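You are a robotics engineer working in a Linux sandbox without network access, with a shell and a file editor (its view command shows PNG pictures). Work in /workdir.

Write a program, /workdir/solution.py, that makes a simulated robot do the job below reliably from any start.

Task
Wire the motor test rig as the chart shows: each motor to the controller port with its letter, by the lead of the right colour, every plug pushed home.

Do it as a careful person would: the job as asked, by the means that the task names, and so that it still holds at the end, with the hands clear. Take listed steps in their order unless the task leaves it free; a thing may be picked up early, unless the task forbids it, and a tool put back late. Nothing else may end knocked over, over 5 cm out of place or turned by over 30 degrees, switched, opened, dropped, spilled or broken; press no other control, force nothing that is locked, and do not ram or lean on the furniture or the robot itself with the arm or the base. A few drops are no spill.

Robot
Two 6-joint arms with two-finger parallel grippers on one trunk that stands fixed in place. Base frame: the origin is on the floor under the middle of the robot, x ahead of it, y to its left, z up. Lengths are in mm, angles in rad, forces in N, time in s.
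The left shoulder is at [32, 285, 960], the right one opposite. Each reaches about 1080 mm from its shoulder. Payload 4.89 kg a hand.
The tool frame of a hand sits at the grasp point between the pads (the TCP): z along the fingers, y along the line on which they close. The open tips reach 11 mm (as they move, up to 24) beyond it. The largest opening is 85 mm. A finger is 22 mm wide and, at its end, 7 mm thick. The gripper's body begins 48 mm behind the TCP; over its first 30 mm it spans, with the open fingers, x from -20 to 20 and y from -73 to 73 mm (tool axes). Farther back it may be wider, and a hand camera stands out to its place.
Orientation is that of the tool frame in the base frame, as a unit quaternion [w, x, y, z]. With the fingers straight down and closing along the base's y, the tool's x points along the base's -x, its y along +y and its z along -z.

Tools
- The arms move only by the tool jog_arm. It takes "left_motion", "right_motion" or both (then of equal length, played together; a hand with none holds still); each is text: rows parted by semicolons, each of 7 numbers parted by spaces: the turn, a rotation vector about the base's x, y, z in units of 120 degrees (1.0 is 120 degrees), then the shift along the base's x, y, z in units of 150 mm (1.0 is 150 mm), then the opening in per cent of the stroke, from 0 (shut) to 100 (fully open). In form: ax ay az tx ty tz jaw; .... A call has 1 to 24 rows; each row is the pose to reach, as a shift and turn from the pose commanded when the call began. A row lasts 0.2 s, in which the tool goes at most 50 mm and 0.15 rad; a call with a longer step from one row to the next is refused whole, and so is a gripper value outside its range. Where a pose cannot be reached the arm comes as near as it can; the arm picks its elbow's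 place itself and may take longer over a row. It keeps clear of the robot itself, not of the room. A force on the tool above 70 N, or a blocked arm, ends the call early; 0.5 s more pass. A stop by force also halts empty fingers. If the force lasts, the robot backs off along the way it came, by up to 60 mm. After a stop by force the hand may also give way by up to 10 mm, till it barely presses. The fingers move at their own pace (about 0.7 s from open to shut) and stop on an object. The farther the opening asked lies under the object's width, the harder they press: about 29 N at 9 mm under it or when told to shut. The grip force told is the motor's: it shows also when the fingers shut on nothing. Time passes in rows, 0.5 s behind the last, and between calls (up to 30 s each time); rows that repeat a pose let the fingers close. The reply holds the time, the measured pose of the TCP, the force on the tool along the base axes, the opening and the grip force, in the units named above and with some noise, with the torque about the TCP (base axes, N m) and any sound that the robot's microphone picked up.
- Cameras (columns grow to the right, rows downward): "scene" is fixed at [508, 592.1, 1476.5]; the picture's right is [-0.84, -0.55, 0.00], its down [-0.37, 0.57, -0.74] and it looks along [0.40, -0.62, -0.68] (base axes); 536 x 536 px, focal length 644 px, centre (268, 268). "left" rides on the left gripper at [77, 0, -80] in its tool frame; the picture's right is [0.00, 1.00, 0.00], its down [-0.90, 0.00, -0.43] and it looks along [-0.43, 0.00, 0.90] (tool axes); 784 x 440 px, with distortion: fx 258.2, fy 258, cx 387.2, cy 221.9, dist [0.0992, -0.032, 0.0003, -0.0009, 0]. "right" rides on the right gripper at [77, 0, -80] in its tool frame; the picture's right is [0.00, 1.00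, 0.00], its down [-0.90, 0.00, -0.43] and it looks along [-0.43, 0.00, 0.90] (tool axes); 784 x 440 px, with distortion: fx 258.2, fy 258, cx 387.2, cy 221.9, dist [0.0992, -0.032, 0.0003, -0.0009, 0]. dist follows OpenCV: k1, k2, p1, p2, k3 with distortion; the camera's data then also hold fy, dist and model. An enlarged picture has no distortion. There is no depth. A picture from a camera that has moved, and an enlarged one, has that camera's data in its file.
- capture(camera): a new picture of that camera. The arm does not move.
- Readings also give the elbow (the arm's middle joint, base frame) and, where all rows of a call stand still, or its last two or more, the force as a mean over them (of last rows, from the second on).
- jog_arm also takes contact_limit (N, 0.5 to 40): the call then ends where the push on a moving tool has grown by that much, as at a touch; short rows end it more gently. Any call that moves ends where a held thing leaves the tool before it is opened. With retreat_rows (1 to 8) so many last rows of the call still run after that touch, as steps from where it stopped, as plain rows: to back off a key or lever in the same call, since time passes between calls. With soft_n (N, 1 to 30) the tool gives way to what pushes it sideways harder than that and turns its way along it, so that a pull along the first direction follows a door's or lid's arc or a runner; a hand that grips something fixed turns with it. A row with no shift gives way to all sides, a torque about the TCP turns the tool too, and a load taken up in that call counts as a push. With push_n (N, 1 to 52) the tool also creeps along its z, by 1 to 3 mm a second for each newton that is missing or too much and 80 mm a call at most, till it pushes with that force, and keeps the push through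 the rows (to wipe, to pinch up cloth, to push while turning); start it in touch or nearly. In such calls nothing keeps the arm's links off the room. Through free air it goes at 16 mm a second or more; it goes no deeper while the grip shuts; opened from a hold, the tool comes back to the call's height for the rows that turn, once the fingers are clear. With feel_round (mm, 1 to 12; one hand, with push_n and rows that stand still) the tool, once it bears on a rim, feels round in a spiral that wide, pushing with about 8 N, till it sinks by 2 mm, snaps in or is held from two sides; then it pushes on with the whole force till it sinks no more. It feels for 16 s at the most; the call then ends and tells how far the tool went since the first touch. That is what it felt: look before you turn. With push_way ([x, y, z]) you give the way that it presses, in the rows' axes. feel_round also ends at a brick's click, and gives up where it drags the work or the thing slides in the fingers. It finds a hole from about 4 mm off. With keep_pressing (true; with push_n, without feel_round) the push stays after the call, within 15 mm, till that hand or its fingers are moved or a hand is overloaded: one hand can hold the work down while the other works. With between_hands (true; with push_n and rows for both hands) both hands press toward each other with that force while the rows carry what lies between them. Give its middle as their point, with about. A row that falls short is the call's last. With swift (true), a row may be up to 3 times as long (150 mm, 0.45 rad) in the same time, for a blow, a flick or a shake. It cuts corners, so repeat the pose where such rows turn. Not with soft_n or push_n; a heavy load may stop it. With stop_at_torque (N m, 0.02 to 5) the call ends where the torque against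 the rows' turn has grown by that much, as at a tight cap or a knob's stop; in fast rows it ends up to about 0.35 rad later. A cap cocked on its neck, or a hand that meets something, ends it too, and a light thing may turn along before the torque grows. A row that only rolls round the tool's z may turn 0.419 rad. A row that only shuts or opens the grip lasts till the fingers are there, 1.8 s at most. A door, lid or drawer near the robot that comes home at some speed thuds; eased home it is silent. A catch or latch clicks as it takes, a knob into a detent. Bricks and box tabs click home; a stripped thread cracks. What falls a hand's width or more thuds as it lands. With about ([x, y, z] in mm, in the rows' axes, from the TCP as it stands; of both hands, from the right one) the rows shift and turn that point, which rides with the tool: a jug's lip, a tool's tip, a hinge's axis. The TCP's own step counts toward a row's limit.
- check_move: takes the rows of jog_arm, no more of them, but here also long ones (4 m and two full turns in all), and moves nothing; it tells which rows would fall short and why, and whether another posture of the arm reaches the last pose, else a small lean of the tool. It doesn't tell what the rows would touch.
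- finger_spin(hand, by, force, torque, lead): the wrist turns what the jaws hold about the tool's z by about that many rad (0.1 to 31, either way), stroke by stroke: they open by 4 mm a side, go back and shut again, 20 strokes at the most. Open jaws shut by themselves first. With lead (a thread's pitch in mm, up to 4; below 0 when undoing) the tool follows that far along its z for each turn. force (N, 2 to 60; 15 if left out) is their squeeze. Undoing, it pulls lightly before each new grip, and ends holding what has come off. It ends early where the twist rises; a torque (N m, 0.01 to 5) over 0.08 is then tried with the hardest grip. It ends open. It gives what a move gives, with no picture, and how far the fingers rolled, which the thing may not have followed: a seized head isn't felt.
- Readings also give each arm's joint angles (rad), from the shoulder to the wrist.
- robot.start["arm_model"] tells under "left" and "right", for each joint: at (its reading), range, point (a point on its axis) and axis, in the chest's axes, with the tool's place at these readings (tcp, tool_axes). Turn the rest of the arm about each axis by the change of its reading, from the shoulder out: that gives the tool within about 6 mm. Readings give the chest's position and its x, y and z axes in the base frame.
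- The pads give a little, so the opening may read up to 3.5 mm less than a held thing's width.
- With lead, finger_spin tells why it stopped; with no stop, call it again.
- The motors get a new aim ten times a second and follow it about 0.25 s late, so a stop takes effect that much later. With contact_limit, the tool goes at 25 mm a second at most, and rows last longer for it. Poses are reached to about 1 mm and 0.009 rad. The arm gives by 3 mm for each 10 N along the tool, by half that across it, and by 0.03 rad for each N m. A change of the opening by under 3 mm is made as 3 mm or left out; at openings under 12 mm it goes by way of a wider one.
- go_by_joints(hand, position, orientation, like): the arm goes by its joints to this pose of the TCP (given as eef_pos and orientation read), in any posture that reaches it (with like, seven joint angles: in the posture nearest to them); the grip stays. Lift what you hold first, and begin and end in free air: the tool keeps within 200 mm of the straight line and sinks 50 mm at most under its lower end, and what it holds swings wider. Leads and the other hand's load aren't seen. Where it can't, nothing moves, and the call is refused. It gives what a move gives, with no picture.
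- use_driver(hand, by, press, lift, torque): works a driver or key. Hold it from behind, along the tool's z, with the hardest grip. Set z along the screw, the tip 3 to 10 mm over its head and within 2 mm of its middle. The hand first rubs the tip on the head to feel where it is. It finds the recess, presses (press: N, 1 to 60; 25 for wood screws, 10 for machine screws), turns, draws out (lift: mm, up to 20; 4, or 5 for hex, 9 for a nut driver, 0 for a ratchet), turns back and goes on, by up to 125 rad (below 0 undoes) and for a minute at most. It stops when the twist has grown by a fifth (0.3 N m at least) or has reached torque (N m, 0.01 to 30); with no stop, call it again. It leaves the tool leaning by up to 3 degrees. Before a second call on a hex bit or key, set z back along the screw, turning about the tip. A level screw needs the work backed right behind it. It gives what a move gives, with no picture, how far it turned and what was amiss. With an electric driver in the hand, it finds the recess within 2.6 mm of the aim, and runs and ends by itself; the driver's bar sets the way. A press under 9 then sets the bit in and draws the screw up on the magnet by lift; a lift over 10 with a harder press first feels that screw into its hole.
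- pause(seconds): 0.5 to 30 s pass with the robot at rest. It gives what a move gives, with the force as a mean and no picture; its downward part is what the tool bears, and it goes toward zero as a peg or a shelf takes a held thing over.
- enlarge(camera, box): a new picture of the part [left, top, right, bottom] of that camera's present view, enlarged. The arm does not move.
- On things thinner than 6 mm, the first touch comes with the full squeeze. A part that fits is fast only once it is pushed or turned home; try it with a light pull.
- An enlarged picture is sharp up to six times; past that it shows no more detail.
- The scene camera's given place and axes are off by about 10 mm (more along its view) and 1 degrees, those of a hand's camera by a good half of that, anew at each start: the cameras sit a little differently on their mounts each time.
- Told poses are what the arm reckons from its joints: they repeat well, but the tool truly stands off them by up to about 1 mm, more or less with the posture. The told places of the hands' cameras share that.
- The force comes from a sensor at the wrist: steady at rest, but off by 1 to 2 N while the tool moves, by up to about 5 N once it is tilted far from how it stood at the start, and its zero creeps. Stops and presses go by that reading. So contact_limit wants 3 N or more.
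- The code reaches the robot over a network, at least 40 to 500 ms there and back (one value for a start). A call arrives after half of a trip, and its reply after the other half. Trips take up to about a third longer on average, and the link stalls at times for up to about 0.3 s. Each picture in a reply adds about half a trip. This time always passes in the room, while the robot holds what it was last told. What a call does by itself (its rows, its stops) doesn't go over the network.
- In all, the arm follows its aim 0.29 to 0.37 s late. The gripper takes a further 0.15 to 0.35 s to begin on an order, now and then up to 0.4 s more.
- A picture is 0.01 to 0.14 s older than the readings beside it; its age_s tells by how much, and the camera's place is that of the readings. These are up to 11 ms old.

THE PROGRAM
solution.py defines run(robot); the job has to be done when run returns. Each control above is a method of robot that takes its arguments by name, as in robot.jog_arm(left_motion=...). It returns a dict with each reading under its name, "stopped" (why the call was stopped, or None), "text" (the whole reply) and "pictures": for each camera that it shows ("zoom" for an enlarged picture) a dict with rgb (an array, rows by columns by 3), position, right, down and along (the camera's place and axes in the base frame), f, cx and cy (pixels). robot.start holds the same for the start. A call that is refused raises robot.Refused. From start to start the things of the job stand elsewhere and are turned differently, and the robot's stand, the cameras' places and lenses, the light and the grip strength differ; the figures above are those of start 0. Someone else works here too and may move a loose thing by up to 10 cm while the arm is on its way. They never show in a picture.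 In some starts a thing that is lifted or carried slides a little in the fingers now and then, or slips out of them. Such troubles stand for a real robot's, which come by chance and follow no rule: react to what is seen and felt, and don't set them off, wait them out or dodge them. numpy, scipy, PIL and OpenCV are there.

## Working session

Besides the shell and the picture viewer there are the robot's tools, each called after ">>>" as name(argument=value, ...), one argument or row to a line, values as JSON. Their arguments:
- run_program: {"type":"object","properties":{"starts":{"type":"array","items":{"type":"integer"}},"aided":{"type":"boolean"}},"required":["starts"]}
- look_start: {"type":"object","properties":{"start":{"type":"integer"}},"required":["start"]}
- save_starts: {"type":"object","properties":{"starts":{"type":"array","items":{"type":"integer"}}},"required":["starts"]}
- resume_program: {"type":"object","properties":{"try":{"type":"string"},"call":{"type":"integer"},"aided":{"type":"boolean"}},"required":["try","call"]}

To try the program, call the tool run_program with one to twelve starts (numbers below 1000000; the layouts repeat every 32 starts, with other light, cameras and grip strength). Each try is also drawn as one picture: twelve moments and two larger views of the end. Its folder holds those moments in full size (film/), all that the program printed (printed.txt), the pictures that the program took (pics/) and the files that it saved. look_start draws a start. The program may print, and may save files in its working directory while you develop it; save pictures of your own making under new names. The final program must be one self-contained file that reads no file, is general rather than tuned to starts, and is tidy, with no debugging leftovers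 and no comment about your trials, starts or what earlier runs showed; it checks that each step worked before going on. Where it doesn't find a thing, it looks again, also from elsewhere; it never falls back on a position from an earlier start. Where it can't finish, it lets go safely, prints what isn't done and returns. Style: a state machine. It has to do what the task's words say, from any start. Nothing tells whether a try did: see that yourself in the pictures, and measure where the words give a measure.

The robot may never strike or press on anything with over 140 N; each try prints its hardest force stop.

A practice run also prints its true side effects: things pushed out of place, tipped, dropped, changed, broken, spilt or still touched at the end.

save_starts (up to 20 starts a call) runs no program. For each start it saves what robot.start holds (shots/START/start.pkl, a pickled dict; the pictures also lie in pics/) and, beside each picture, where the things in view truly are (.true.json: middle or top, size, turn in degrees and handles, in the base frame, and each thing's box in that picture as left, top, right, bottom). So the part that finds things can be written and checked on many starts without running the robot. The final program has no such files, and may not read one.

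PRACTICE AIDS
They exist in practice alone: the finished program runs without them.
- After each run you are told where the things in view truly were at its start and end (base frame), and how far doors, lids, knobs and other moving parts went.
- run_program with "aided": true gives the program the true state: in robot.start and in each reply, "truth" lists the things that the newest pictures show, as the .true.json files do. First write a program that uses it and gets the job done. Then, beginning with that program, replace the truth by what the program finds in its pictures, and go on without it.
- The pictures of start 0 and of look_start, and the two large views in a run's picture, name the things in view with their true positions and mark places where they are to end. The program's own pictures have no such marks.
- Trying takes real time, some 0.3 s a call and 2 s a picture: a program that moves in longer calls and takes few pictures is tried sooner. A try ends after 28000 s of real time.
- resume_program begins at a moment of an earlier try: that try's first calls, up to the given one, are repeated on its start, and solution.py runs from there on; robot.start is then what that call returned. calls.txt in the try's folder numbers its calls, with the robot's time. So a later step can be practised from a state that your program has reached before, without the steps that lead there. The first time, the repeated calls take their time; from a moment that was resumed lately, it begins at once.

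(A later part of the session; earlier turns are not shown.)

```bash
cd /workdir && sed -n 120,479p src/a_core.py
```

```text
# ---------------------------------------------------------------- the arms

SHOULDER = np.array([60.0, -420.0, 960.0])  # of the right arm; the left one is its mirror image
UPPER_ARM, FOREARM, ARM_OFFSET, WRIST, TOOL = 425.0, 392.0, 134.0, 100.0, 242.0
JOINT_LOW = np.array([-2.9, -1.6, 0.25, -1.05, 0.25, -2.98])
JOINT_HIGH = np.array([2.9, 1.9, 2.75, 4.65, 2.5, 2.98])
MIRROR = {"left": np.diag([1.0, -1.0, 1.0]), "right": np.eye(3)}
STROKE = 85.0
TIP = 23.7  # how far nearly shut fingers reach beyond the TCP
FINGER_BALLS = 20  # so many of hand_balls() belong to the fingers
CAMERA = Pose([77.0, 0.0, -80.0], axes([-0.43, 0, 0.90], Y))


def joints_for(hand, pose):
    """Joint angles for a tool pose in the arm's usual posture, or None if out of range."""
    M = MIRROR[hand]
    R = M @ pose.R @ M
    w = M @ pose.p - TOOL * R[:, 2] - SHOULDER
    if math.hypot(w[0], w[1]) <= ARM_OFFSET:
        return None
    pan = azimuth(w) - math.asin(ARM_OFFSET / math.hypot(w[0], w[1]))
    ahead, aside = heading(pan), heading(pan + math.pi / 2)
    u = unit(cross(R[:, 2], aside))
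    x, z = (w - WRIST * u) @ ahead, (w - WRIST * u)[2]
    bend = (x * x + z * z - UPPER_ARM ** 2 - FOREARM ** 2) / (2 * UPPER_ARM * FOREARM)
    if abs(bend) > 1:
        return None
    elbow = math.acos(bend)
    lift = math.atan2(x, z) - math.atan2(FOREARM * math.sin(elbow), UPPER_ARM + FOREARM * bend)
    pitch = wrap(lift + elbow - math.atan2(-u[2], u @ ahead) - 1.8) + 1.8
    q = np.array([pan, lift, elbow, pitch, math.acos(np.clip(R[:, 2] @ aside, -1, 1)),
                  math.atan2(u @ R[:, 1], -u @ R[:, 0])])
    return q if np.all(q > JOINT_LOW) and np.all(q < JOINT_HIGH) else None


def ease(hand, pose):
    """How far the joints stay from their limits at a tool pose; below zero if it is out of reach."""
    q = joints_for(hand, pose)
    return -1.0 if q is None else float(min((q - JOINT_LOW).min(), (JOINT_HIGH - q).min()))


def arm_at(hand, q):
    """The tool pose, and the elbow and the three wrist joints, at these joint angles."""
    ahead, aside = heading(q[0]), heading(q[0] + math.pi / 2)
    elbow = SHOULDER + 7 * aside + UPPER_ARM * (math.sin(q[1]) * ahead + math.cos(q[1]) * Z)
    first = elbow + FOREARM * (math.sin(q[1] + q[2]) * ahead + math.cos(q[1] + q[2]) * Z)
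    second = first + (ARM_OFFSET - 7) * aside
    u = math.cos(q[1] + q[2] - q[3]) * ahead - math.sin(q[1] + q[2] - q[3]) * Z
    along = math.cos(q[4]) * aside + math.sin(q[4]) * cross(aside, u)
    third = second + WRIST * u
    M = MIRROR[hand]
    R = axes(along, -u) @ turn(Z * q[5])
    return Pose(M @ (third + TOOL * along), M @ R @ M), np.array([elbow, first, second, third]) @ M


@functools.lru_cache(maxsize=64)
def hand_balls(gap):
    """Balls (x, y, z, radius; tool frame) that cover the gripper and its camera."""
    y, tip = gap / 2, TIP - 12.7 * (gap / STROKE) ** 2.5
    finger = [(x, y + 3.5, tip - d, 5) for x in (-6, 6) for d in (5, 13, 21)]
    finger += [(0, y + 10, tip - 30, 13), (0, y + 15, tip - 48, 17), (0, 0.75 * y + 24, -45, 21), (0, 42, -66, 25)]
    body = [(0, 0, -68, 27), (-40, 0, -96, 26), (82, 0, -92, 21), (55, 0, -108, 10)]
    body += [(0, 0, z, 42) for z in (-118, -160, -200)]
    return np.array(finger + [(x, -s, z, r) for x, s, z, r in finger] + body, float)


def placed(pose, balls):
    return np.column_stack([pose.to_world(balls[:, :3]), balls[:, 3]])


def arm_balls(hand, pose, gap, q=None):
    """Balls (x, y, z, radius; base frame) that cover hand, wrist and forearm, or None if out of reach."""
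    q = joints_for(hand, pose) if q is None else q
    if q is None:
        return None
    elbow, first, second, third = arm_at(hand, q)[1]
    spans = ((first, elbow, (0.2, 0.4, 0.6)), (first, second, (-0.15, 0.15, 0.55)),
             (second, third, (-0.22, 0.1, 0.5)), (third, pose.p, (-0.2, 0)))
    links = [a + share * (b - a) for a, b, shares in spans for share in shares]
    return np.vstack([placed(pose, hand_balls(gap)), np.column_stack([links, np.full(len(links), 55.0)])])


def room_between(a, b):
    return float((np.linalg.norm(a[:, None, :3] - b[:, :3], axis=2) - a[:, 3:] - b[:, 3]).min())


def room_to_box(balls, frame, half):
    return float((np.linalg.norm(np.maximum(np.abs(frame.to_local(balls[:, :3])) - half, 0), axis=1)
                  - balls[:, 3]).min())


def route(hand, start, goal, q_start):
    """The way between two tool poses as a function of 0..1: straight if the joints allow it."""
    q_goal = joints_for(hand, goal)
    if q_goal is None:
        raise NoWay(f"a pose is out of the {hand} arm's reach")
    steps = [q_start] + [joints_for(hand, start.toward(goal, s)) for s in np.linspace(0, 1, 17)[1:]]
    short = norm(goal.p - start.p) < 40 and norm(turn_between(start.R, goal.R)) < 0.2
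    if short or all(q is not None for q in steps) and np.abs(np.diff(steps, axis=0)).max() < 0.5:
        return lambda s: start.toward(goal, s)

    def by_joints(s):
        pose = arm_at(hand, q_start + s * (q_goal - q_start))[0]
        straight = Pose(start.p + s * (goal.p - start.p), pose.R)
        return straight if on_line else pose

    swept = [Pose(start.p + s * (goal.p - start.p), arm_at(hand, q_start + s * (q_goal - q_start))[0].R)
             for s in np.linspace(0, 1, 25)[1:]]
    steps = [q_start] + [joints_for(hand, pose) for pose in swept]
    on_line = all(q is not None for q in steps) and np.abs(np.diff(steps, axis=0)).max() < 0.5
    return by_joints


# ---------------------------------------------------------------- pictures

RING = np.array([heading(a) for a in np.arange(12) * math.pi / 6])
WHITE = 200.0  # pictures are balanced so that lit white plastic reads this


class View:
    """An undistorted picture, with the pose of the camera that took it."""

    def __init__(self, picture, offset, mount, white):
        self.rgb = (picture["rgb"] * (WHITE / white)).astype(np.float32)
        self.told = Pose(picture["position"] - offset, axes(picture["along"], np.asarray(picture["right"])))
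        self.f = float(picture["f"])
        self.centre = np.array([picture["cx"], picture["cy"]]) - 0.5
        self.pose = self.told @ mount
        self.clear = np.ones(self.rgb.shape[:2], np.float32)

    def project(self, points):
        v = self.pose.to_local(points)
        return v[..., :2] / np.maximum(v[..., 2:], 1.0) * self.f + self.centre

    def rays(self, pixels):
        flat = (np.asarray(pixels, float) - self.centre) / self.f
        return np.concatenate([flat, np.ones(flat.shape[:-1] + (1,))], -1) @ self.pose.R.T

    def on_level(self, pixels, z):
        rays = self.rays(pixels)
        return self.pose.p + rays * (z - self.pose.p[2]) / np.minimum(rays[..., 2:], -1e-3)

    def hide(self, balls):
        """Rule out the parts of the picture that these balls cover."""
        for *centre, radius in balls:
            v = self.pose.to_local(centre)
            if v[2] > radius + 5:
                rim = centre + (radius + 2.5) * RING @ axes(centre - self.pose.p, self.pose.R[:, 0]).T
                cv2.fillConvexPoly(self.clear, np.clip(self.project(rim), -9999, 9999).astype(np.int32), 0)

    def shows(self, points):
        uv = self.project(points)
        return np.all((uv >= 1) & (uv <= np.array(self.clear.shape[::-1]) - 2), -1) & (sample(self.clear, uv) > 0.5)

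    def scale(self, point):
        """Pixels per mm at a point."""
        return self.f / max(self.pose.to_local(point)[2], 1.0)

    def sample(self, points, image=None):
        return sample(self.rgb if image is None else image, self.project(points))


def sample(image, pixels):
    """Bilinear look-up at any array of pixel positions."""
    flat = np.asarray(pixels, np.float32).reshape(-1, 2)
    padded = np.pad(flat, ((0, 512 - len(flat) % 512), (0, 0))).reshape(-1, 512, 2)
    out = cv2.remap(image, padded, None, cv2.INTER_LINEAR, borderMode=cv2.BORDER_REPLICATE)
    return out.reshape((-1,) + image.shape[2:])[:len(flat)].reshape(np.shape(pixels)[:-1] + image.shape[2:])


def sheet(centre, right, down, width, height, step):
    """A grid of points on a flat rectangle, as rows by columns."""
    u, v = np.meshgrid(np.arange(-width / 2, width / 2, step), np.arange(-height / 2, height / 2, step))
    return centre + u[..., None] * right + v[..., None] * down


def blur(image, sigma):
    return cv2.GaussianBlur(image, (0, 0), sigma)


def disc(radius):
    size = 2 * max(1, int(round(radius))) + 1
    return cv2.getStructuringElement(cv2.MORPH_ELLIPSE, (size, size))


# ---------------------------------------------------------------- the robot

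class Hands:
    """Moves the arms to absolute poses and takes pictures with the hand cameras."""

    def __init__(self, robot):
        self.robot = robot
        self.reply = robot.start
        self.lens = {h: robot.start["pictures"][h] for h in HANDS}
        self.mount = {h: Pose(np.zeros(3), np.eye(3)) for h in HANDS}
        self.white = {h: np.full(3, WHITE) for h in HANDS}
        self.offsets = {h: [self.lens[h]["position"] - (self.measured(h) @ CAMERA).p] for h in HANDS}
        self.aim = {h: self.measured(h) for h in HANDS}
        self.opening = {h: min(STROKE, self.gap(h)) for h in HANDS}
        self.gripped = {}  # hand: the width of what it shut on
        self.wary = False  # whether longer moves are made slowly, and end at a touch

    def measured(self, hand):
        w, x, y, z = self.reply[hand + "_orientation"]
        return Pose(self.reply[hand + "_eef_pos"], Rotation.from_quat([x, y, z, w]).as_matrix())

    def gap(self, hand):
        return self.reply[hand + "_finger_gap"]

    def holds(self, hand):
        return self.opening[hand] == 0 and self.gap(hand) > 0.2

    def holds_fast(self, hand):
        """Whether a hand still holds what it shut on."""
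        return self.holds(hand) and self.gap(hand) > 0.55 * self.gripped.get(hand, np.inf)

    def check_hold(self, hand):
        if hand in self.gripped and not self.holds_fast(hand):
            del self.gripped[hand]
            raise Setback(f"something slipped in the {hand} fingers")

    def heard(self, sound):
        return any(sound in line for line in self.reply["text"].splitlines() if line.startswith("heard"))

    def force(self, hand):
        return np.array(self.reply[hand + "_ft_force"])

    def joints(self, hand):
        return np.array(self.reply[hand + "_joint angles"])[[0, 1, 3, 4, 5, 6]]

    def play(self, paths, **options):
        """One jog_arm call through lists of poses. Returns why it stopped early, or None."""
        for hand, path in paths.items():
            aim = self.aim[hand]
            rows = [[*turn_between(aim.R, pose.R) / (120 * DEG), *(pose.p - aim.p) / 150,
                     100 * self.opening[hand] / STROKE] for pose in path]
            options[hand + "_motion"] = "; ".join(" ".join(f"{v:.5f}" for v in row) for row in rows)
        try:
            self.reply = self.robot.jog_arm(**options)
        except self.robot.Refused as refusal:
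            raise Setback(f"a move was refused: {refusal}")
        for hand, path in paths.items():
            crept = self.reply["stopped"] or "push_n" in options
            self.aim[hand] = self.measured(hand) if crept else path[-1]
        for hand in paths:
            self.check_hold(hand)
        return self.reply["stopped"]

    def go(self, left=None, right=None, speed=220.0, rest=0):
        """Glide one or both hands to their goals; a way that is blocked is a setback."""
        goals = {h: g for h, g in zip(HANDS, (left, right)) if g is not None}
        ways = {h: route(h, self.aim[h], g, self.joints(h)) for h, g in goals.items()}
        shares = np.linspace(0, 1, 25)
        cost = np.zeros(24)
        for way in ways.values():
            poses = [way(s) for s in shares]
            cost = np.maximum(cost, [max(norm(b.p - a.p) / (0.2 * speed), norm(turn_between(a.R, b.R)) / 0.13)
                                     for a, b in zip(poses, poses[1:])])
        total = np.r_[0, np.cumsum(cost + 1e-6)]
        ramp = [0.5] if total[-1] > 1.5 else []
        pace = np.cumsum(ramp + [1.0] * max(1, math.ceil(total[-1] - len(ramp))) + ramp)
        rows = list(np.interp(pace / pace[-1] * total[-1], total, shares)) + [1.0] * rest
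        guard = {"contact_limit": 8.0} if self.wary and ramp else {}
        for part in np.array_split(rows, math.ceil(len(rows) / 24)):
            free = {hand: self.force(hand) for hand in ways}
            stopped = self.play({h: [way(s) for s in part] for h, way in ways.items()}, **guard)
            if stopped and guard:
                self.play({h: [self.aim[h].shifted(np.clip(2 * (self.force(h) - free[h]), -20, 20))] * 2 for h in ways})
            if stopped:
                raise Setback(f"a move ended early: {stopped}")
        for hand, goal in goals.items():
            self.check_arrival(hand, goal, 6)

    def check_arrival(self, hand, goal, tolerance):
        off = norm(self.measured(hand).p - goal.p)
        if off > 2.5:
            self.take_bearings(hand)
        if off > tolerance:
            raise Setback(f"the {hand} arm did not get where it should")

    def take_bearings(self, hand):
        """An arm that bears no load stands where it was told to."""
        if norm(self.force(hand)) < 8:
            self.aim[hand] = self.measured(hand)

    def move(self, hand, goal, **options):
        self.go(**{hand: goal}, **options)

    def feel(self, hand, goal, limit=4.0):
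        """Creep straight toward a goal. Returns whether something was touched on the way."""
        start = self.aim[hand]
        rows = min(24, max(1, math.ceil(norm(goal.p - start.p) / 5)))
        if self.play({hand: [start.toward(goal, (i + 1) / rows) for i in range(rows)]}, contact_limit=limit):
            return True
        self.check_arrival(hand, goal, 12)
        return False

    def back_out(self, hand, shift):
        """Draw a hand out from between cords; where one catches it, give way sideways."""
        way = unit(shift)
        end, free = self.aim[hand].p + shift, self.force(hand)
        for _ in range(6):
            here = self.aim[hand]
            if not self.feel(hand, here.shifted(way * ((end - here.p) @ way))):
                return
            push = self.force(hand) - free
            print("caught", hand, self.aim[hand].p, push)  #dbg
            self.feel(hand, self.aim[hand].shifted(20 * unit(push - way * (push @ way)) - 10 * way))
        raise Setback(f"the {hand} fingers are caught on something")

    def settle(self, hand, goal):
        """Go to a pose close by and take out what the arm is off by."""
        self.move(hand, goal, speed=60.0, rest=2)
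        now = self.measured(hand)
        if norm(now.p - goal.p) > 0.35:
            self.move(hand, self.aim[hand].shifted(goal.p - now.p), rest=2)

    def jaws(self, hand, opening):
        self.opening[hand] = opening
        self.gripped.pop(hand, None)
        self.play({hand: [self.aim[hand]] * 3})
        if self.holds(hand):
            self.gripped[hand] = self.gap(hand)
        return self.gap(hand)

    def wait(self, seconds):
        self.reply = self.robot.pause(seconds=seconds)
        for hand in HANDS:
            self.take_bearings(hand)

    def camera(self, hand):
        return self.measured(hand) @ CAMERA @ self.mount[hand]

    def look(self, hand, target, width, past_fingers=True):
        """An enlarged picture round a point, about width mm wide there."""
        lens = self.lens[hand]
        rows, columns = lens["rgb"].shape[:2]
        v = self.camera(hand).to_local(target)
        flat = v[:2] / max(v[2], 1.0)
        r2 = min(flat @ flat, 2.0)
        middle = flat * (1 + lens["dist"][0] * r2 + lens["dist"][1] * r2 * r2) * lens["f"] + [lens["cx"], lens["cy"]]
        half = np.clip(width / 2 * lens["f"] / max(v[2], 1.0), columns / 12, columns / 2) * np.array([1, rows / columns])
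        middle = np.clip(middle, half, np.array([columns, rows]) - half)
        box = [int(round(c)) for c in (*(middle - half), *(middle + half))]
        picture = self.robot.enlarge(camera=hand, box=box)["pictures"]["zoom"]
        # The told places of camera and tool differ by a steady bit; pictures are put in the tool's reckoning.
        self.offsets[hand].append(picture["position"] - (self.measured(hand) @ CAMERA).p)
        view = View(picture, np.median(self.offsets[hand], axis=0), self.mount[hand], self.white[hand])
        if past_fingers:
            view.hide(placed(self.measured(hand), hand_balls(self.gap(hand))[:FINGER_BALLS]))
        return view


def viewpoint(target, toward, lean, distance, above=0.0):
    """A tool pose whose camera sees the target at this distance, that much above its picture's middle."""
    R = leaning(toward, lean)
    sight = R @ CAMERA.R @ turn(X * above) @ Z
    return Pose(target - distance * sight - R @ CAMERA.p, R)
```

```bash
cd /workdir && sed -n 1,470p src/h_job.py
```

```text
# ---------------------------------------------------------------- the job

CORD_OPENING = 15.0
DRAW = 14.0
MOST_SETBACKS = 7  # in the survey, or with one lead, before it is given up


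def first_of(options, allowed):
    """The cheapest of some (cost, choice) pairs that is allowed."""
    for _, choice in sorted(options, key=lambda option: option[0]):
        if allowed(choice):
            return choice
    raise NoWay("the arms have no pose for this step")


def outward(hand, point):
    """The azimuth in which an arm reaches out to a point."""
    return azimuth(point - MIRROR[hand] @ SHOULDER)


def crosswise(lean):
    """The right tool's axes for holding a cord up so that its long end leaves toward the left."""
    return turn(heading(-70 * DEG) * lean) @ leaning(-105 * DEG, 5 * DEG)


def curling(point, toward, tilt):
    """A plug whose cord leaves it tilted from the vertical toward an azimuth, and curls on that way."""
    return Pose(point, axes(-math.cos(tilt) * Z - math.sin(tilt) * heading(toward), heading(toward)))


def cord_above(point, height):
    """Balls round a cord that hangs down to a point."""
    return np.array([[*(point + Z * h), 25 + 0.2 * h] for h in np.arange(0, max(height, 120), 30)])


class Job:
    """The state machine. Each state is a method that returns the next one, or raises a Setback."""

    def __init__(self, robot):
        self.hands = Hands(robot)
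        self.room = Room(self.hands)
        self.stood = None     # the rig's frame at the start
        self.pinned = None    # colour of the lead for which the rig stands shifted
        self.letters = None   # of the ports and of the motors
        self.wiring = {}      # colour: (index of its port, index of its motor) in SOCKETS
        self.todo = []        # colours, the next one first
        self.filled = {}      # socket: colour of the plug that snapped home in it
        self.seen_at = {}     # colour: where that lead last lay
        self.colour = self.bench = self.lead = None   # the lead in hand, its bench map and its trace there
        self.crossing = []    # colours of the leads that lay across it
        self.missed = []      # spots where the fingers did not get a cord
        self.held = {}        # hand: the pose of the plug in its fingers, in the tool's frame
        self.tries = collections.Counter()

    @property
    def rig(self):
        return self.room.rig

    @property
    def yaw(self):
        return azimuth(self.rig.R[:, 0])

    def again(self, what):
        """Count one more try of something with the present lead. Returns how many that makes."""
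        self.tries[self.colour, what] += 1
        return self.tries[self.colour, what]

    # ------------------------------------------------------------ survey

    def find_rig(self):
        hands = self.hands
        hands.opening["left"] = STROKE
        for x, y, z, lean in ((620, 250, 1030, 20), (540, 250, 1080, 16), (660, 330, 1080, 24), (640, 130, 1080, 20),
                              (560, 470, 1080, 20)):
            hands.move("left", Pose([x, y, z], leaning(0, lean * DEG)), rest=2)
            rig = spot_rig(hands.look("left", np.array([x + 170, y, BENCH_HEIGHT + 50]), 640))
            if rig is not None:
                self.room.rig = rig
                return self.measure_rig
        raise Setback("could not find the rig")

    def measure_rig(self):
        hands, room = self.hands, self.room
        middle = self.rig.to_world([30, 0, 56])
        farther = 15 * (self.again("measure") - 1)
        views = [("left", room.look_from("left", middle, self.yaw + toward * DEG, lean * DEG, distance + farther, 330, 0))
                 for toward, lean, distance in ((0, 20, 240), (55, 5, 220), (-55, 5, 220), (-90, 20, 230), (0, 35, 300))]
        room.travel("left", room.home("left").shifted(100 * Y))
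        views += [("right", room.look_from("right", middle, toward * DEG, lean * DEG, distance + farther, 340, 5 * DEG))
                  for toward, lean, distance in ((55, 22, 330), (20, 25, 380))]
        room.travel("right", room.home("right"))
        room.rig, hands.mount = calibrate(views, self.rig)
        for hand in HANDS:
            hands.white[hand] = hands.white[hand] / WHITE * socket_white([v for h, v in views if h == hand], self.rig)
        if self.wiring:
            return self.clear_rig
        self.stood = self.rig
        self.letters = read_rig([view for _, view in views], self.rig)
        return self.study_chart

    def study_chart(self):
        for toward, lean, distance, aside in ((0, 62, 470, -70), (-10, 50, 560, -70), (10, 62, 560, 60),
                                              (-20, 62, 560, -200)):
            view = self.room.look_from("left", self.rig.p + [260, aside, 180], toward * DEG, lean * DEG, distance, 760)
            try:
                colours, self.room.chart = read_chart(view)
            except Setback:
                continue
            ports, motors = self.letters
            self.wiring = {c: (ports.index(letter), 5 + motors.index(letter)) for letter, c in colours.items()}
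            # The left hand comes at the motors from the left, so they are wired from right to left.
            self.todo = sorted(self.wiring, key=lambda c: -self.wiring[c][1])
            return self.clear_rig
        raise Setback("could not read the chart")

    # ------------------------------------------------------------ leads on the bench

    def bench_map(self, hand, centre, distance):
        centre = np.r_[centre[:2], self.rig.p[2]]
        view = self.room.look_from(hand, centre, 0.6 * outward(hand, centre), 4 * DEG, distance, 1.8 * distance, 14 * DEG)
        return BenchMap(view, centre, self.rig, self.room.chart)

    def trace_lead(self, centre, distance):
        """Make bench maps from a place on, till one shows the present lead well. Returns the lead's score there."""
        for _ in range(3):
            self.bench = self.bench_map("right", centre, distance)
            leads = {c: lead for c in self.todo if (lead := self.bench.lead(c))}
            self.seen_at.update({c: lead.spots.mean(0) for c, lead in leads.items()})
            self.lead = leads.pop(self.colour, None)
            if self.lead is None:
                break
            if self.lead.score > 200 or norm((self.seen_at[self.colour] - centre)[:2]) < 35:
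                self.crossing = [c for c, lead in leads.items() if cKDTree(lead.spots).query(self.lead.spots)[0].min() < 7]
                print("lead", round(self.lead.score), self.lead.pinned, self.crossing)  #dbg
                return self.lead.score
            centre, distance = self.seen_at[self.colour], 330
        return -np.inf

    def find_lead(self):
        """Look for the present lead from place to place; only after that will a poor trace of it do."""
        self.hands.opening["right"] = STROKE
        for least in (100, -np.inf):
            places = [(self.seen_at[self.colour], 330)] if self.colour in self.seen_at else []
            places += [(self.rig.p + [x, y, 0], 440) for x, y in ((60, -290), (60, -480), (150, -400), (-30, -330),
                                                                 (60, -700), (-40, -60), (150, -100))]
            for centre, distance in places:
                with contextlib.suppress(NoWay):
                    if self.trace_lead(centre, distance) > least:
                        return self.pick_cord
        raise Setback(f"could not find the {self.colour} lead")

    def cord_grip(self, spot, course, lean):
        """The tool pose with the fingers' lowest corners on the bench beside a cord."""
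        R = leaning(course, lean)
        return Pose(np.r_[spot[:2], self.rig.p[2]] - R @ [11 * np.sign(lean), 0, TIP]
                    - 3 * np.sign(lean) * heading(course), R)

    def plan_pick(self, hand, shortest=40, longest=70):
        """A clear spot on the cord, best that far from a plug; its distance from there; the tool pose that takes it."""
        bench, options = self.bench, []
        for spot, course, straight, length in list(zip(*self.lead[:4]))[::3]:
            if spot[0] < bench.edge + 18 or length < 14:
                continue
            ahead, behind = (bench.crossed(self.colour, spot, *way) for way in ((course, length), (course + math.pi, 25)))
            cost = (120 * (1 - straight) + 12 * abs(wrap(course - 0.3)) + 70 * ahead + 120 * (ahead and behind)
                    + max(0, length - longest) + max(0, length - longest - 40) + 2 * max(0, shortest - length)
                    + 100 * sum(norm(spot - other) < 25 for other in self.missed)
                    + max(0, self.rig.to_local(spot)[1] + 215))
            # A finger that leans far comes down by its corner only.
            for width, leans in ((23, (0, 10, 20, -10, -20)), (13, (30, 38, -30))):
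                middles = [spot + aside * heading(course + math.pi / 2) for aside in (0, -1.5, 1.5, -3, 3)]
                crowded = [bench.crowding(middle, course, width) + norm(middle - spot) for middle in middles]
                options += [(cost + min(crowded) + 2.2 * abs(lean),
                             (spot, length, middles[np.argmin(crowded)], course, lean * DEG)) for lean in leans]

        def allowed(choice):
            pose = self.cord_grip(*choice[2:])
            return (min(ease(hand, pose), ease(hand, pose.shifted(45 * Z))) > 0.05
                    and self.room.clearance(hand, pose.shifted(4 * Z), CORD_OPENING) > 2.5)

        spot, length, *grip = first_of(options, allowed)
        return spot, length, self.cord_grip(*grip)

    def grip_cord(self, hand, spot, pose):
        """Make sure that the cord is still there, set the fingers on the bench on both sides of it, and shut them."""
        hands = self.hands
        hands.opening[hand] = CORD_OPENING
        self.missed.append(spot)
        self.room.travel(hand, pose.shifted(45 * Z), rest=2)
        view, across = hands.look(hand, spot, 160), pose.R[:, 1]
        strip = lead_map(view.sample(sheet(spot, across, cross(Z, across), 80, 80, 1.0)), self.colour, 1.0)
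        profile = strip[35:46, 32:49].mean(0)
        if profile.max() < 0.35:
            raise Setback(f"the {self.colour} lead is no longer where it was")
        weights = profile ** 2 * (np.abs(np.arange(17) - profile.argmax()) < 4)
        pose = pose.shifted(across * (weights @ np.arange(-8, 9) / weights.sum()))
        hands.move(hand, pose.shifted(11 * Z), speed=90.0)
        if not hands.feel(hand, pose.shifted(-8 * Z)):
            raise Setback("the fingers did not meet the bench")
        print("touch", hands.aim[hand].p[2] - pose.p[2], "lean", math.acos(-pose.R[2, 2]) / DEG, self.rig.to_local(spot))  #dbg
        hands.move(hand, hands.aim[hand].shifted(0.7 * Z))
        if not 1.2 < hands.jaws(hand, 0.0) < 5.0:
            hands.jaws(hand, CORD_OPENING)
            raise Setback(f"the fingers missed the {self.colour} cord")
        self.missed.clear()

    def lay_down(self, hand, length=300.0):
        """Lay what hangs from a hand, about that long, out flat on the freest strip of the bench, and let go."""
        hands, room, bench = self.hands, self.room, self.bench
        room.make_way(OTHER[hand])
        unfit, options = bench.unfit(self.colour, self.todo), []
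        for x, y, swing in itertools.product(range(-40, 221, 20), range(-220, -560, -20), range(-90, 91, 15)):
            end = self.rig.p + [x, y, 0]
            toward = outward(hand, end) + np.clip(swing, -60, 60) * DEG
            course = outward(hand, end) + swing * DEG + math.pi * (hand in self.held)
            strip = sheet(end + (30 - length / 2) * heading(course), heading(course), heading(course + math.pi / 2),
                          length + 20, 64, 8.0)
            cost = (500 * sample(unfit, bench.cells(strip)).mean() + 0.1 * abs(swing) + 10 * abs(wrap(course - 0.3))
                    + max(0, norm(end - SHOULDER) - 930))
            options += [(cost + 0.2 * lean, (end, toward, lean * DEG, course)) for lean in (10, 25, 38)]

        def way(end, toward, lean, course):
            low = self.cord_grip(end, toward, lean).shifted(6 * Z)
            return [low.shifted(share * (length - 45) * (Z - heading(course))) for share in (1, 0.7, 0.35, 0)]

        other = room.other_arm(hand) + [0, 0, 0, 40]
        high, *_, low = way(*first_of(options, lambda choice: all(
            ease(hand, pose) > 0.08 and room.clearance(hand, pose, 50, other) > 3 for pose in way(*choice))))
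        print("lay", self.rig.to_local(high.p), self.rig.to_local(low.p), min(o[0] for o in options))  #dbg
        room.travel(hand, high, speed=100.0, rest=4)
        hands.move(hand, low.shifted(8 * Z), speed=80.0)
        hands.feel(hand, low)
        self.release(hand, hands.gap(hand) + 25)
        self.seen_at[self.colour] = (high.p + low.p) / 2
        room.travel(hand, room.home(hand))

    def clear_rig(self):
        """Before any wiring is in the way: see whether the rig stands on a lead."""
        pinned = []
        for centre in ([130, -170, 0], [30, -200, 0]):
            bench = self.bench_map("left", self.rig.to_world(centre), 330)
            leads = {colour: bench.lead(colour) for colour in self.todo}
            pinned += [(lead.score, colour) for colour, lead in leads.items() if lead and lead.pinned]
        print("pinned", pinned)  #dbg
        self.room.travel("left", self.room.home("left"))
        for _, self.colour in sorted(pinned, reverse=True):
            if not self.lies_clear() and self.again("shift") <= 2:
                self.pinned = self.colour
                return self.shift_rig
        return self.choose_lead

    def lies_clear(self):
        """Whether the present lead is to be seen well away from the rig."""
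        leads = (self.bench_map("right", self.rig.p + [20, y, 0], 440).lead(self.colour) for y in (-290, -470, -650))
        clear = any(lead and lead.score > 30 and not lead.pinned and self.rig.to_local(lead.spots)[:, 1].max() < -200
                    for lead in leads)
        self.room.travel("right", self.room.home("right"))
        return clear

    def shift_rig(self):
        """The left hand lifts the rig by its middle motor and sets it down farther left, off the lead."""
        hands, room = self.hands, self.room
        grip = first_of(enumerate(self.rig @ Pose(MOTOR_GRIP, leaning(side * math.pi / 2, 0)) for side in (-1, 1)),
                        lambda pose: all(ease("left", pose.shifted(v)) > 0.02 for v in (0, 45 * Z, 45 * Z + 130 * Y)))
        hands.opening["left"] = MOTOR_DEPTH + 18
        room.travel("left", grip.shifted(45 * Z))
        if hands.feel("left", grip):
            raise Setback("the fingers met the rig too early")
        try:
            if abs(hands.jaws("left", 0.0) - MOTOR_DEPTH) > 5:
                raise Setback("the fingers did not close squarely on the motor")
            hands.feel("left", grip.shifted(10 * Z), 35.0)
            self.carry_rig()
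        finally:
            hands.feel("left", hands.aim["left"].shifted((grip.p - 1.5 - hands.aim["left"].p) * Z), 25.0)
            hands.jaws("left", MOTOR_DEPTH + 18)
            hands.feel("left", hands.aim["left"].shifted(50 * Z), 10.0)
        room.travel("right", room.home("right"))
        return self.find_rig

    def carry_rig(self):
        """Carry the rig left in steps, till the right hand's camera sees the lead lie free."""
        hands, watched = self.hands, self.rig.to_world([70, -170, 0])
        view = self.room.look_from("right", watched, 0.6 * outward("right", watched), 4 * DEG, 330, 600, 14 * DEG)
        free = 0
        for _ in range(11):
            lead = BenchMap(view, watched, self.rig, self.room.chart).lead(self.colour)
            print("carry", lead and (lead.pinned, round(lead.score)))  #dbg
            if hands.feel("left", hands.aim["left"].shifted(12 * Y), 8.0) or not hands.holds("left"):
                return
            self.room.rig = self.rig.shifted(12 * Y)
            free = free + 1 if lead and not lead.pinned else 0
            if free > 3 or free and lead.score > 120:
                return
            view = hands.look("right", watched, 600)

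    def choose_lead(self):
        self.hands.wary = False
        if self.pinned and self.pinned not in self.todo:
            return self.return_rig
        if not self.todo:
            return self.inspect
        self.colour = self.todo[0]
        return self.find_lead

    def pick_cord(self):
        try:
            spot, length, pose = self.plan_pick("right")
        except NoWay:
            if self.again("fetch") > 3:
                raise
            return self.fetch_lead
        self.grip_cord("right", spot, pose)
        self.hands.move("right", self.hands.aim["right"].shifted(45 * Z), speed=90.0)
        if "white" in self.crossing or self.bench.crossed(self.colour, spot, azimuth(-pose.R[:, 0]), length):
            return self.dip_end
        return self.lift_lead

    def dip_end(self):
        """Rise with the cord's short end pointing down, so that a lead which lies across it slides off."""
        room, low = self.room, self.rig.p * [1, 0, 1] + [15, -100, 130]
        options = [(abs(dip - 55) + 0.3 * abs(toward + 105) + 0.1 * ahead,
                    Pose(low + ahead * X, leaning(toward * DEG, -dip * DEG)))
                   for dip in (55, 45, 35) for toward in (-105, -120, -135) for ahead in (0, 30)]
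        dipped = first_of(options, lambda pose: min(ease("right", pose), ease("right", pose.shifted(110 * Z))) > 0.08
                          and room.clearance("right", pose) > 25)
        room.travel("right", dipped, speed=100.0, rest=3)
        peek(self, "dip", 450)  #dbg
        self.hands.move("right", dipped.shifted(110 * Z), speed=60.0, rest=3)
        peek(self, "dip", 450)  #dbg
        return self.lift_lead

    def fetch_lead(self):
        """Drag a lead that the right hand cannot lift by its end over the bench toward that hand."""
        hands, room, bench = self.hands, self.room, self.bench
        try:
            hand, (spot, _, pose) = "right", self.plan_pick("right", 120, FAR)
        except NoWay:
            hand, (spot, _, pose) = "left", self.plan_pick("left", 120, FAR)
        room.make_way(OTHER[hand])
        hands.wary = bool(self.filled)
        unfit, options = bench.unfit(self.colour, self.todo), []
        for course, far in itertools.product(np.arange(0, 360, 15) * DEG, (100, 140, 180)):
            end = spot + far * heading(course)
            strip = sheet(end - 70 * heading(course), heading(course), heading(course + math.pi / 2), 160, 56, 8.0)
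            options.append((500 * sample(unfit, bench.cells(strip)).mean() + norm((end - SHOULDER)[:2]),
                            pose.shifted(end - spot)))
        end = first_of(options, lambda goal: ease(hand, goal) > 0.05 and all(
            room.clearance(hand, pose.toward(goal, share).shifted(15 * Z), 5) > 2 for share in np.linspace(0, 1, 7)))
        self.grip_cord(hand, spot, pose)
        hands.move(hand, hands.aim[hand].shifted(15 * Z), speed=60.0)
        hands.feel(hand, end.shifted(15 * Z), 6.0)
        hands.feel(hand, hands.aim[hand].shifted(-12 * Z))
        self.release(hand, CORD_OPENING + 10)
        self.seen_at[self.colour] = (pose.p + end.p) / 2
        room.travel(hand, room.home(hand))
        return self.choose_lead

    def lift_lead(self):
        """Hold the cord up crosswise, so that the hanging plug shows a broad face to the robot."""
        options = [(lean + 0.2 * abs(y + 80), Pose([self.rig.p[0] + 15, y, self.rig.p[2] + 350], crosswise(lean * DEG)))
                   for lean in (12, 20, 28) for y in (-80, -110)]
        self.room.travel("right", first_of(options, lambda pose: ease("right", pose) > 0.15), speed=120.0)
        if not self.hands.holds("right"):
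            raise Setback(f"the {self.colour} cord slipped from the fingers")
        return self.unhook

    def find_hooked(self):
        """Points on another lead that the lifted one has taken up with it, if there is any."""
        hands, level = self.hands, self.rig.p[2]
        # Much else in the room is white, so the white lead counts only where it lay across this one.
        others = [colour for colour in self.todo[1:] if colour != "white" or colour in self.crossing]
        if not others:
            return np.zeros((0, 3))
        hands.opening["left"] = 60.0
        top = hands.aim["right"].p
        middle = np.r_[top[:2] + [15, 40], level + 90]
        sides = [(-10, 30), (-70, 30)] + [(-110, 20), (-40, 5)] * ("white" in others)
        views = [self.room.look_from("left", middle, toward * DEG, lean * DEG, 370, 640, 8 * DEG, cord_above(middle, 260))
                 for toward, lean in sides]
        points = middle + np.mgrid[-130:130:4, -130:130:4, -66:100:4].reshape(3, -1).T
        return hooked_lead(views, self.colour, others, points, level + 3)

    def unhook(self):
        """If another lead's loop hangs on the lifted plug, lower the plug and walk it out between that lead's legs."""
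        hands, room, hooked = self.hands, self.room, self.find_hooked()
        if not len(hooked):
            return self.take_first
        room.travel("left", room.home("left"))
        if self.again("unhook") % 4 == 0:
            raise Setback(f"another lead hangs on the {self.colour} one")
        to_feet = -unit([*np.cov(hooked.T)[2, :2], 0])
        print("hooked", len(hooked), np.cov(hooked.T)[2, :2] / hooked[:, 2].var(), hooked[:, 2].max() - self.rig.p[2])  #dbg
        top = hands.aim["right"].p
        for far, drop in ((0, 75), (120, 75)):
            goals = [(-share, Pose(top + share * far * to_feet - drop * Z, crosswise(lean * DEG)))
                     for share in (1, 0.75, 0.5, 0) for lean in (20, 30, 40)]
            hands.move("right", first_of(goals, lambda pose: ease("right", pose) > 0.08
                                         and room.clearance("right", pose) > 30), speed=100.0, rest=3)
            peek(self, "unhook", 450)  #dbg
        return self.lift_lead

    # ------------------------------------------------------------ from hand to hand

    def sight_plug(self, hand, expected, viewpoints, distance, reach, fingers=(), loose=False):
        """Find a plug from two viewpoints (azimuth, lean) or more; unless loose, the other hand holds it up."""
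        middle = expected.to_world(PLUG_MIDDLE)
        cord = cord_above(middle, 0 if loose else self.hands.aim[OTHER[hand]].p[2] - middle[2])
        sightings, best = [], (0.0, None, None)
        for n, (toward, lean) in enumerate(np.radians(viewpoints)):
            wide = n > 2 and not loose
            view = self.room.look_from(hand, middle, toward, lean, distance + 60 * wide,
                                       460 if wide else 110 + 3.5 * reach, 8 * DEG, cord)
            sightings.append(Sighting(view, self.colour, middle, fingers))
            for other in sightings[-2::-1][:2]:
                pair = [other, sightings[-1]]
                fit, merit = find_plug(pair, expected, reach if n < 2 or loose else 100,
                                       3.0 if loose else 0.5 if n < 2 else 1.5)
                print("plug fit", merit, fit and (fit.agreement, fit.slips.ravel()))  #dbg
                best = max(best, (merit, fit, pair), key=lambda found: found[0])
                if best[0] > (1.33 if n < 2 else 1.25 if n < len(viewpoints) - 1 else 1.1):
                    print("plug", desc(best[1].plug.shifted(-expected.p)))  #dbg
                    return best[1:]
        raise Setback(f"could not find the {self.colour} plug")

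    def free_grip(self, hand, plug, grips, gap, other, least=0.0):
        """The plug's frame, as it is or flipped, and the first of the grips on it that the arm can take; or None."""
        for grip, frame in itertools.product(grips, (plug, plug @ FLIP)):
            # From a roll beyond 2 rad the wrist would have to unwind by a full turn, with the cord in hand.
            if all(ease(hand, pose) > 0.05 and joints_for(hand, pose)[5] < 2
                   and self.room.clearance(hand, pose, gap, other) > least
                   for pose in (frame @ grip, (frame @ grip).backed(50))):
                return frame, grip
        return None

    def grasp_plug(self, hand, fit, sightings, grip, width, gap):
        """Come up to a plug with the fingers that far apart, look once more, and close them on it."""
        hands, plug = self.hands, fit.plug
        hands.opening[hand] = gap
        cord = np.array([[*plug.to_world([0, 0, -d]), 8] for d in (0, 15, 35, 55)])
        self.room.travel(hand, (plug @ grip).backed(50), cord, rest=2)
        close = Sighting(hands.look(hand, plug.to_world(PLUG_MIDDLE), 60), self.colour, plug.p, sightings[0].fingers)
        plug, _, agreement = polish(sightings + [close], fit, (2.0, 1.2, 0.7, 0.5))
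        print("close fit", agreement, plug.p - fit.plug.p, turn_between(fit.plug.R, plug.R) / DEG)  #dbg
        if agreement[-1] < 0.3:
            raise Setback(f"the {self.colour} plug is not where it was seen")
        tru(self, "near", plug)  #dbg
        hands.settle(hand, plug @ grip)
        tru(self, "round", plug)  #dbg
        if not width - 3.5 < hands.jaws(hand, 0.0) < width + 1.2:
            print("gap", hands.gap(hand))  #dbg
            self.release(hand, gap)
            raise Setback(f"the fingers did not close squarely on the {self.colour} plug")
        print("gap", hands.gap(hand))  #dbg
        held = squared(hands.measured(hand).inverse() @ plug, Y)
        self.held[hand] = held.shifted(-held.to_world(PLUG_MIDDLE)[1] * Y)
        tru(self, "shut", hands.measured(hand) @ self.held[hand])  #dbg

    def release(self, hand, gap):
        """Open a hand and draw it back."""
        hands = self.hands
        hands.jaws(hand, gap)
        self.held.pop(hand, None)
        here = hands.aim[hand]
        back = first_of(enumerate(here.backed(far) for far in (70, 50, 30, 0)), lambda pose: ease(hand, pose) > 0)
        if hands.wary:
            hands.back_out(hand, back.p - here.p)
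        else:
```

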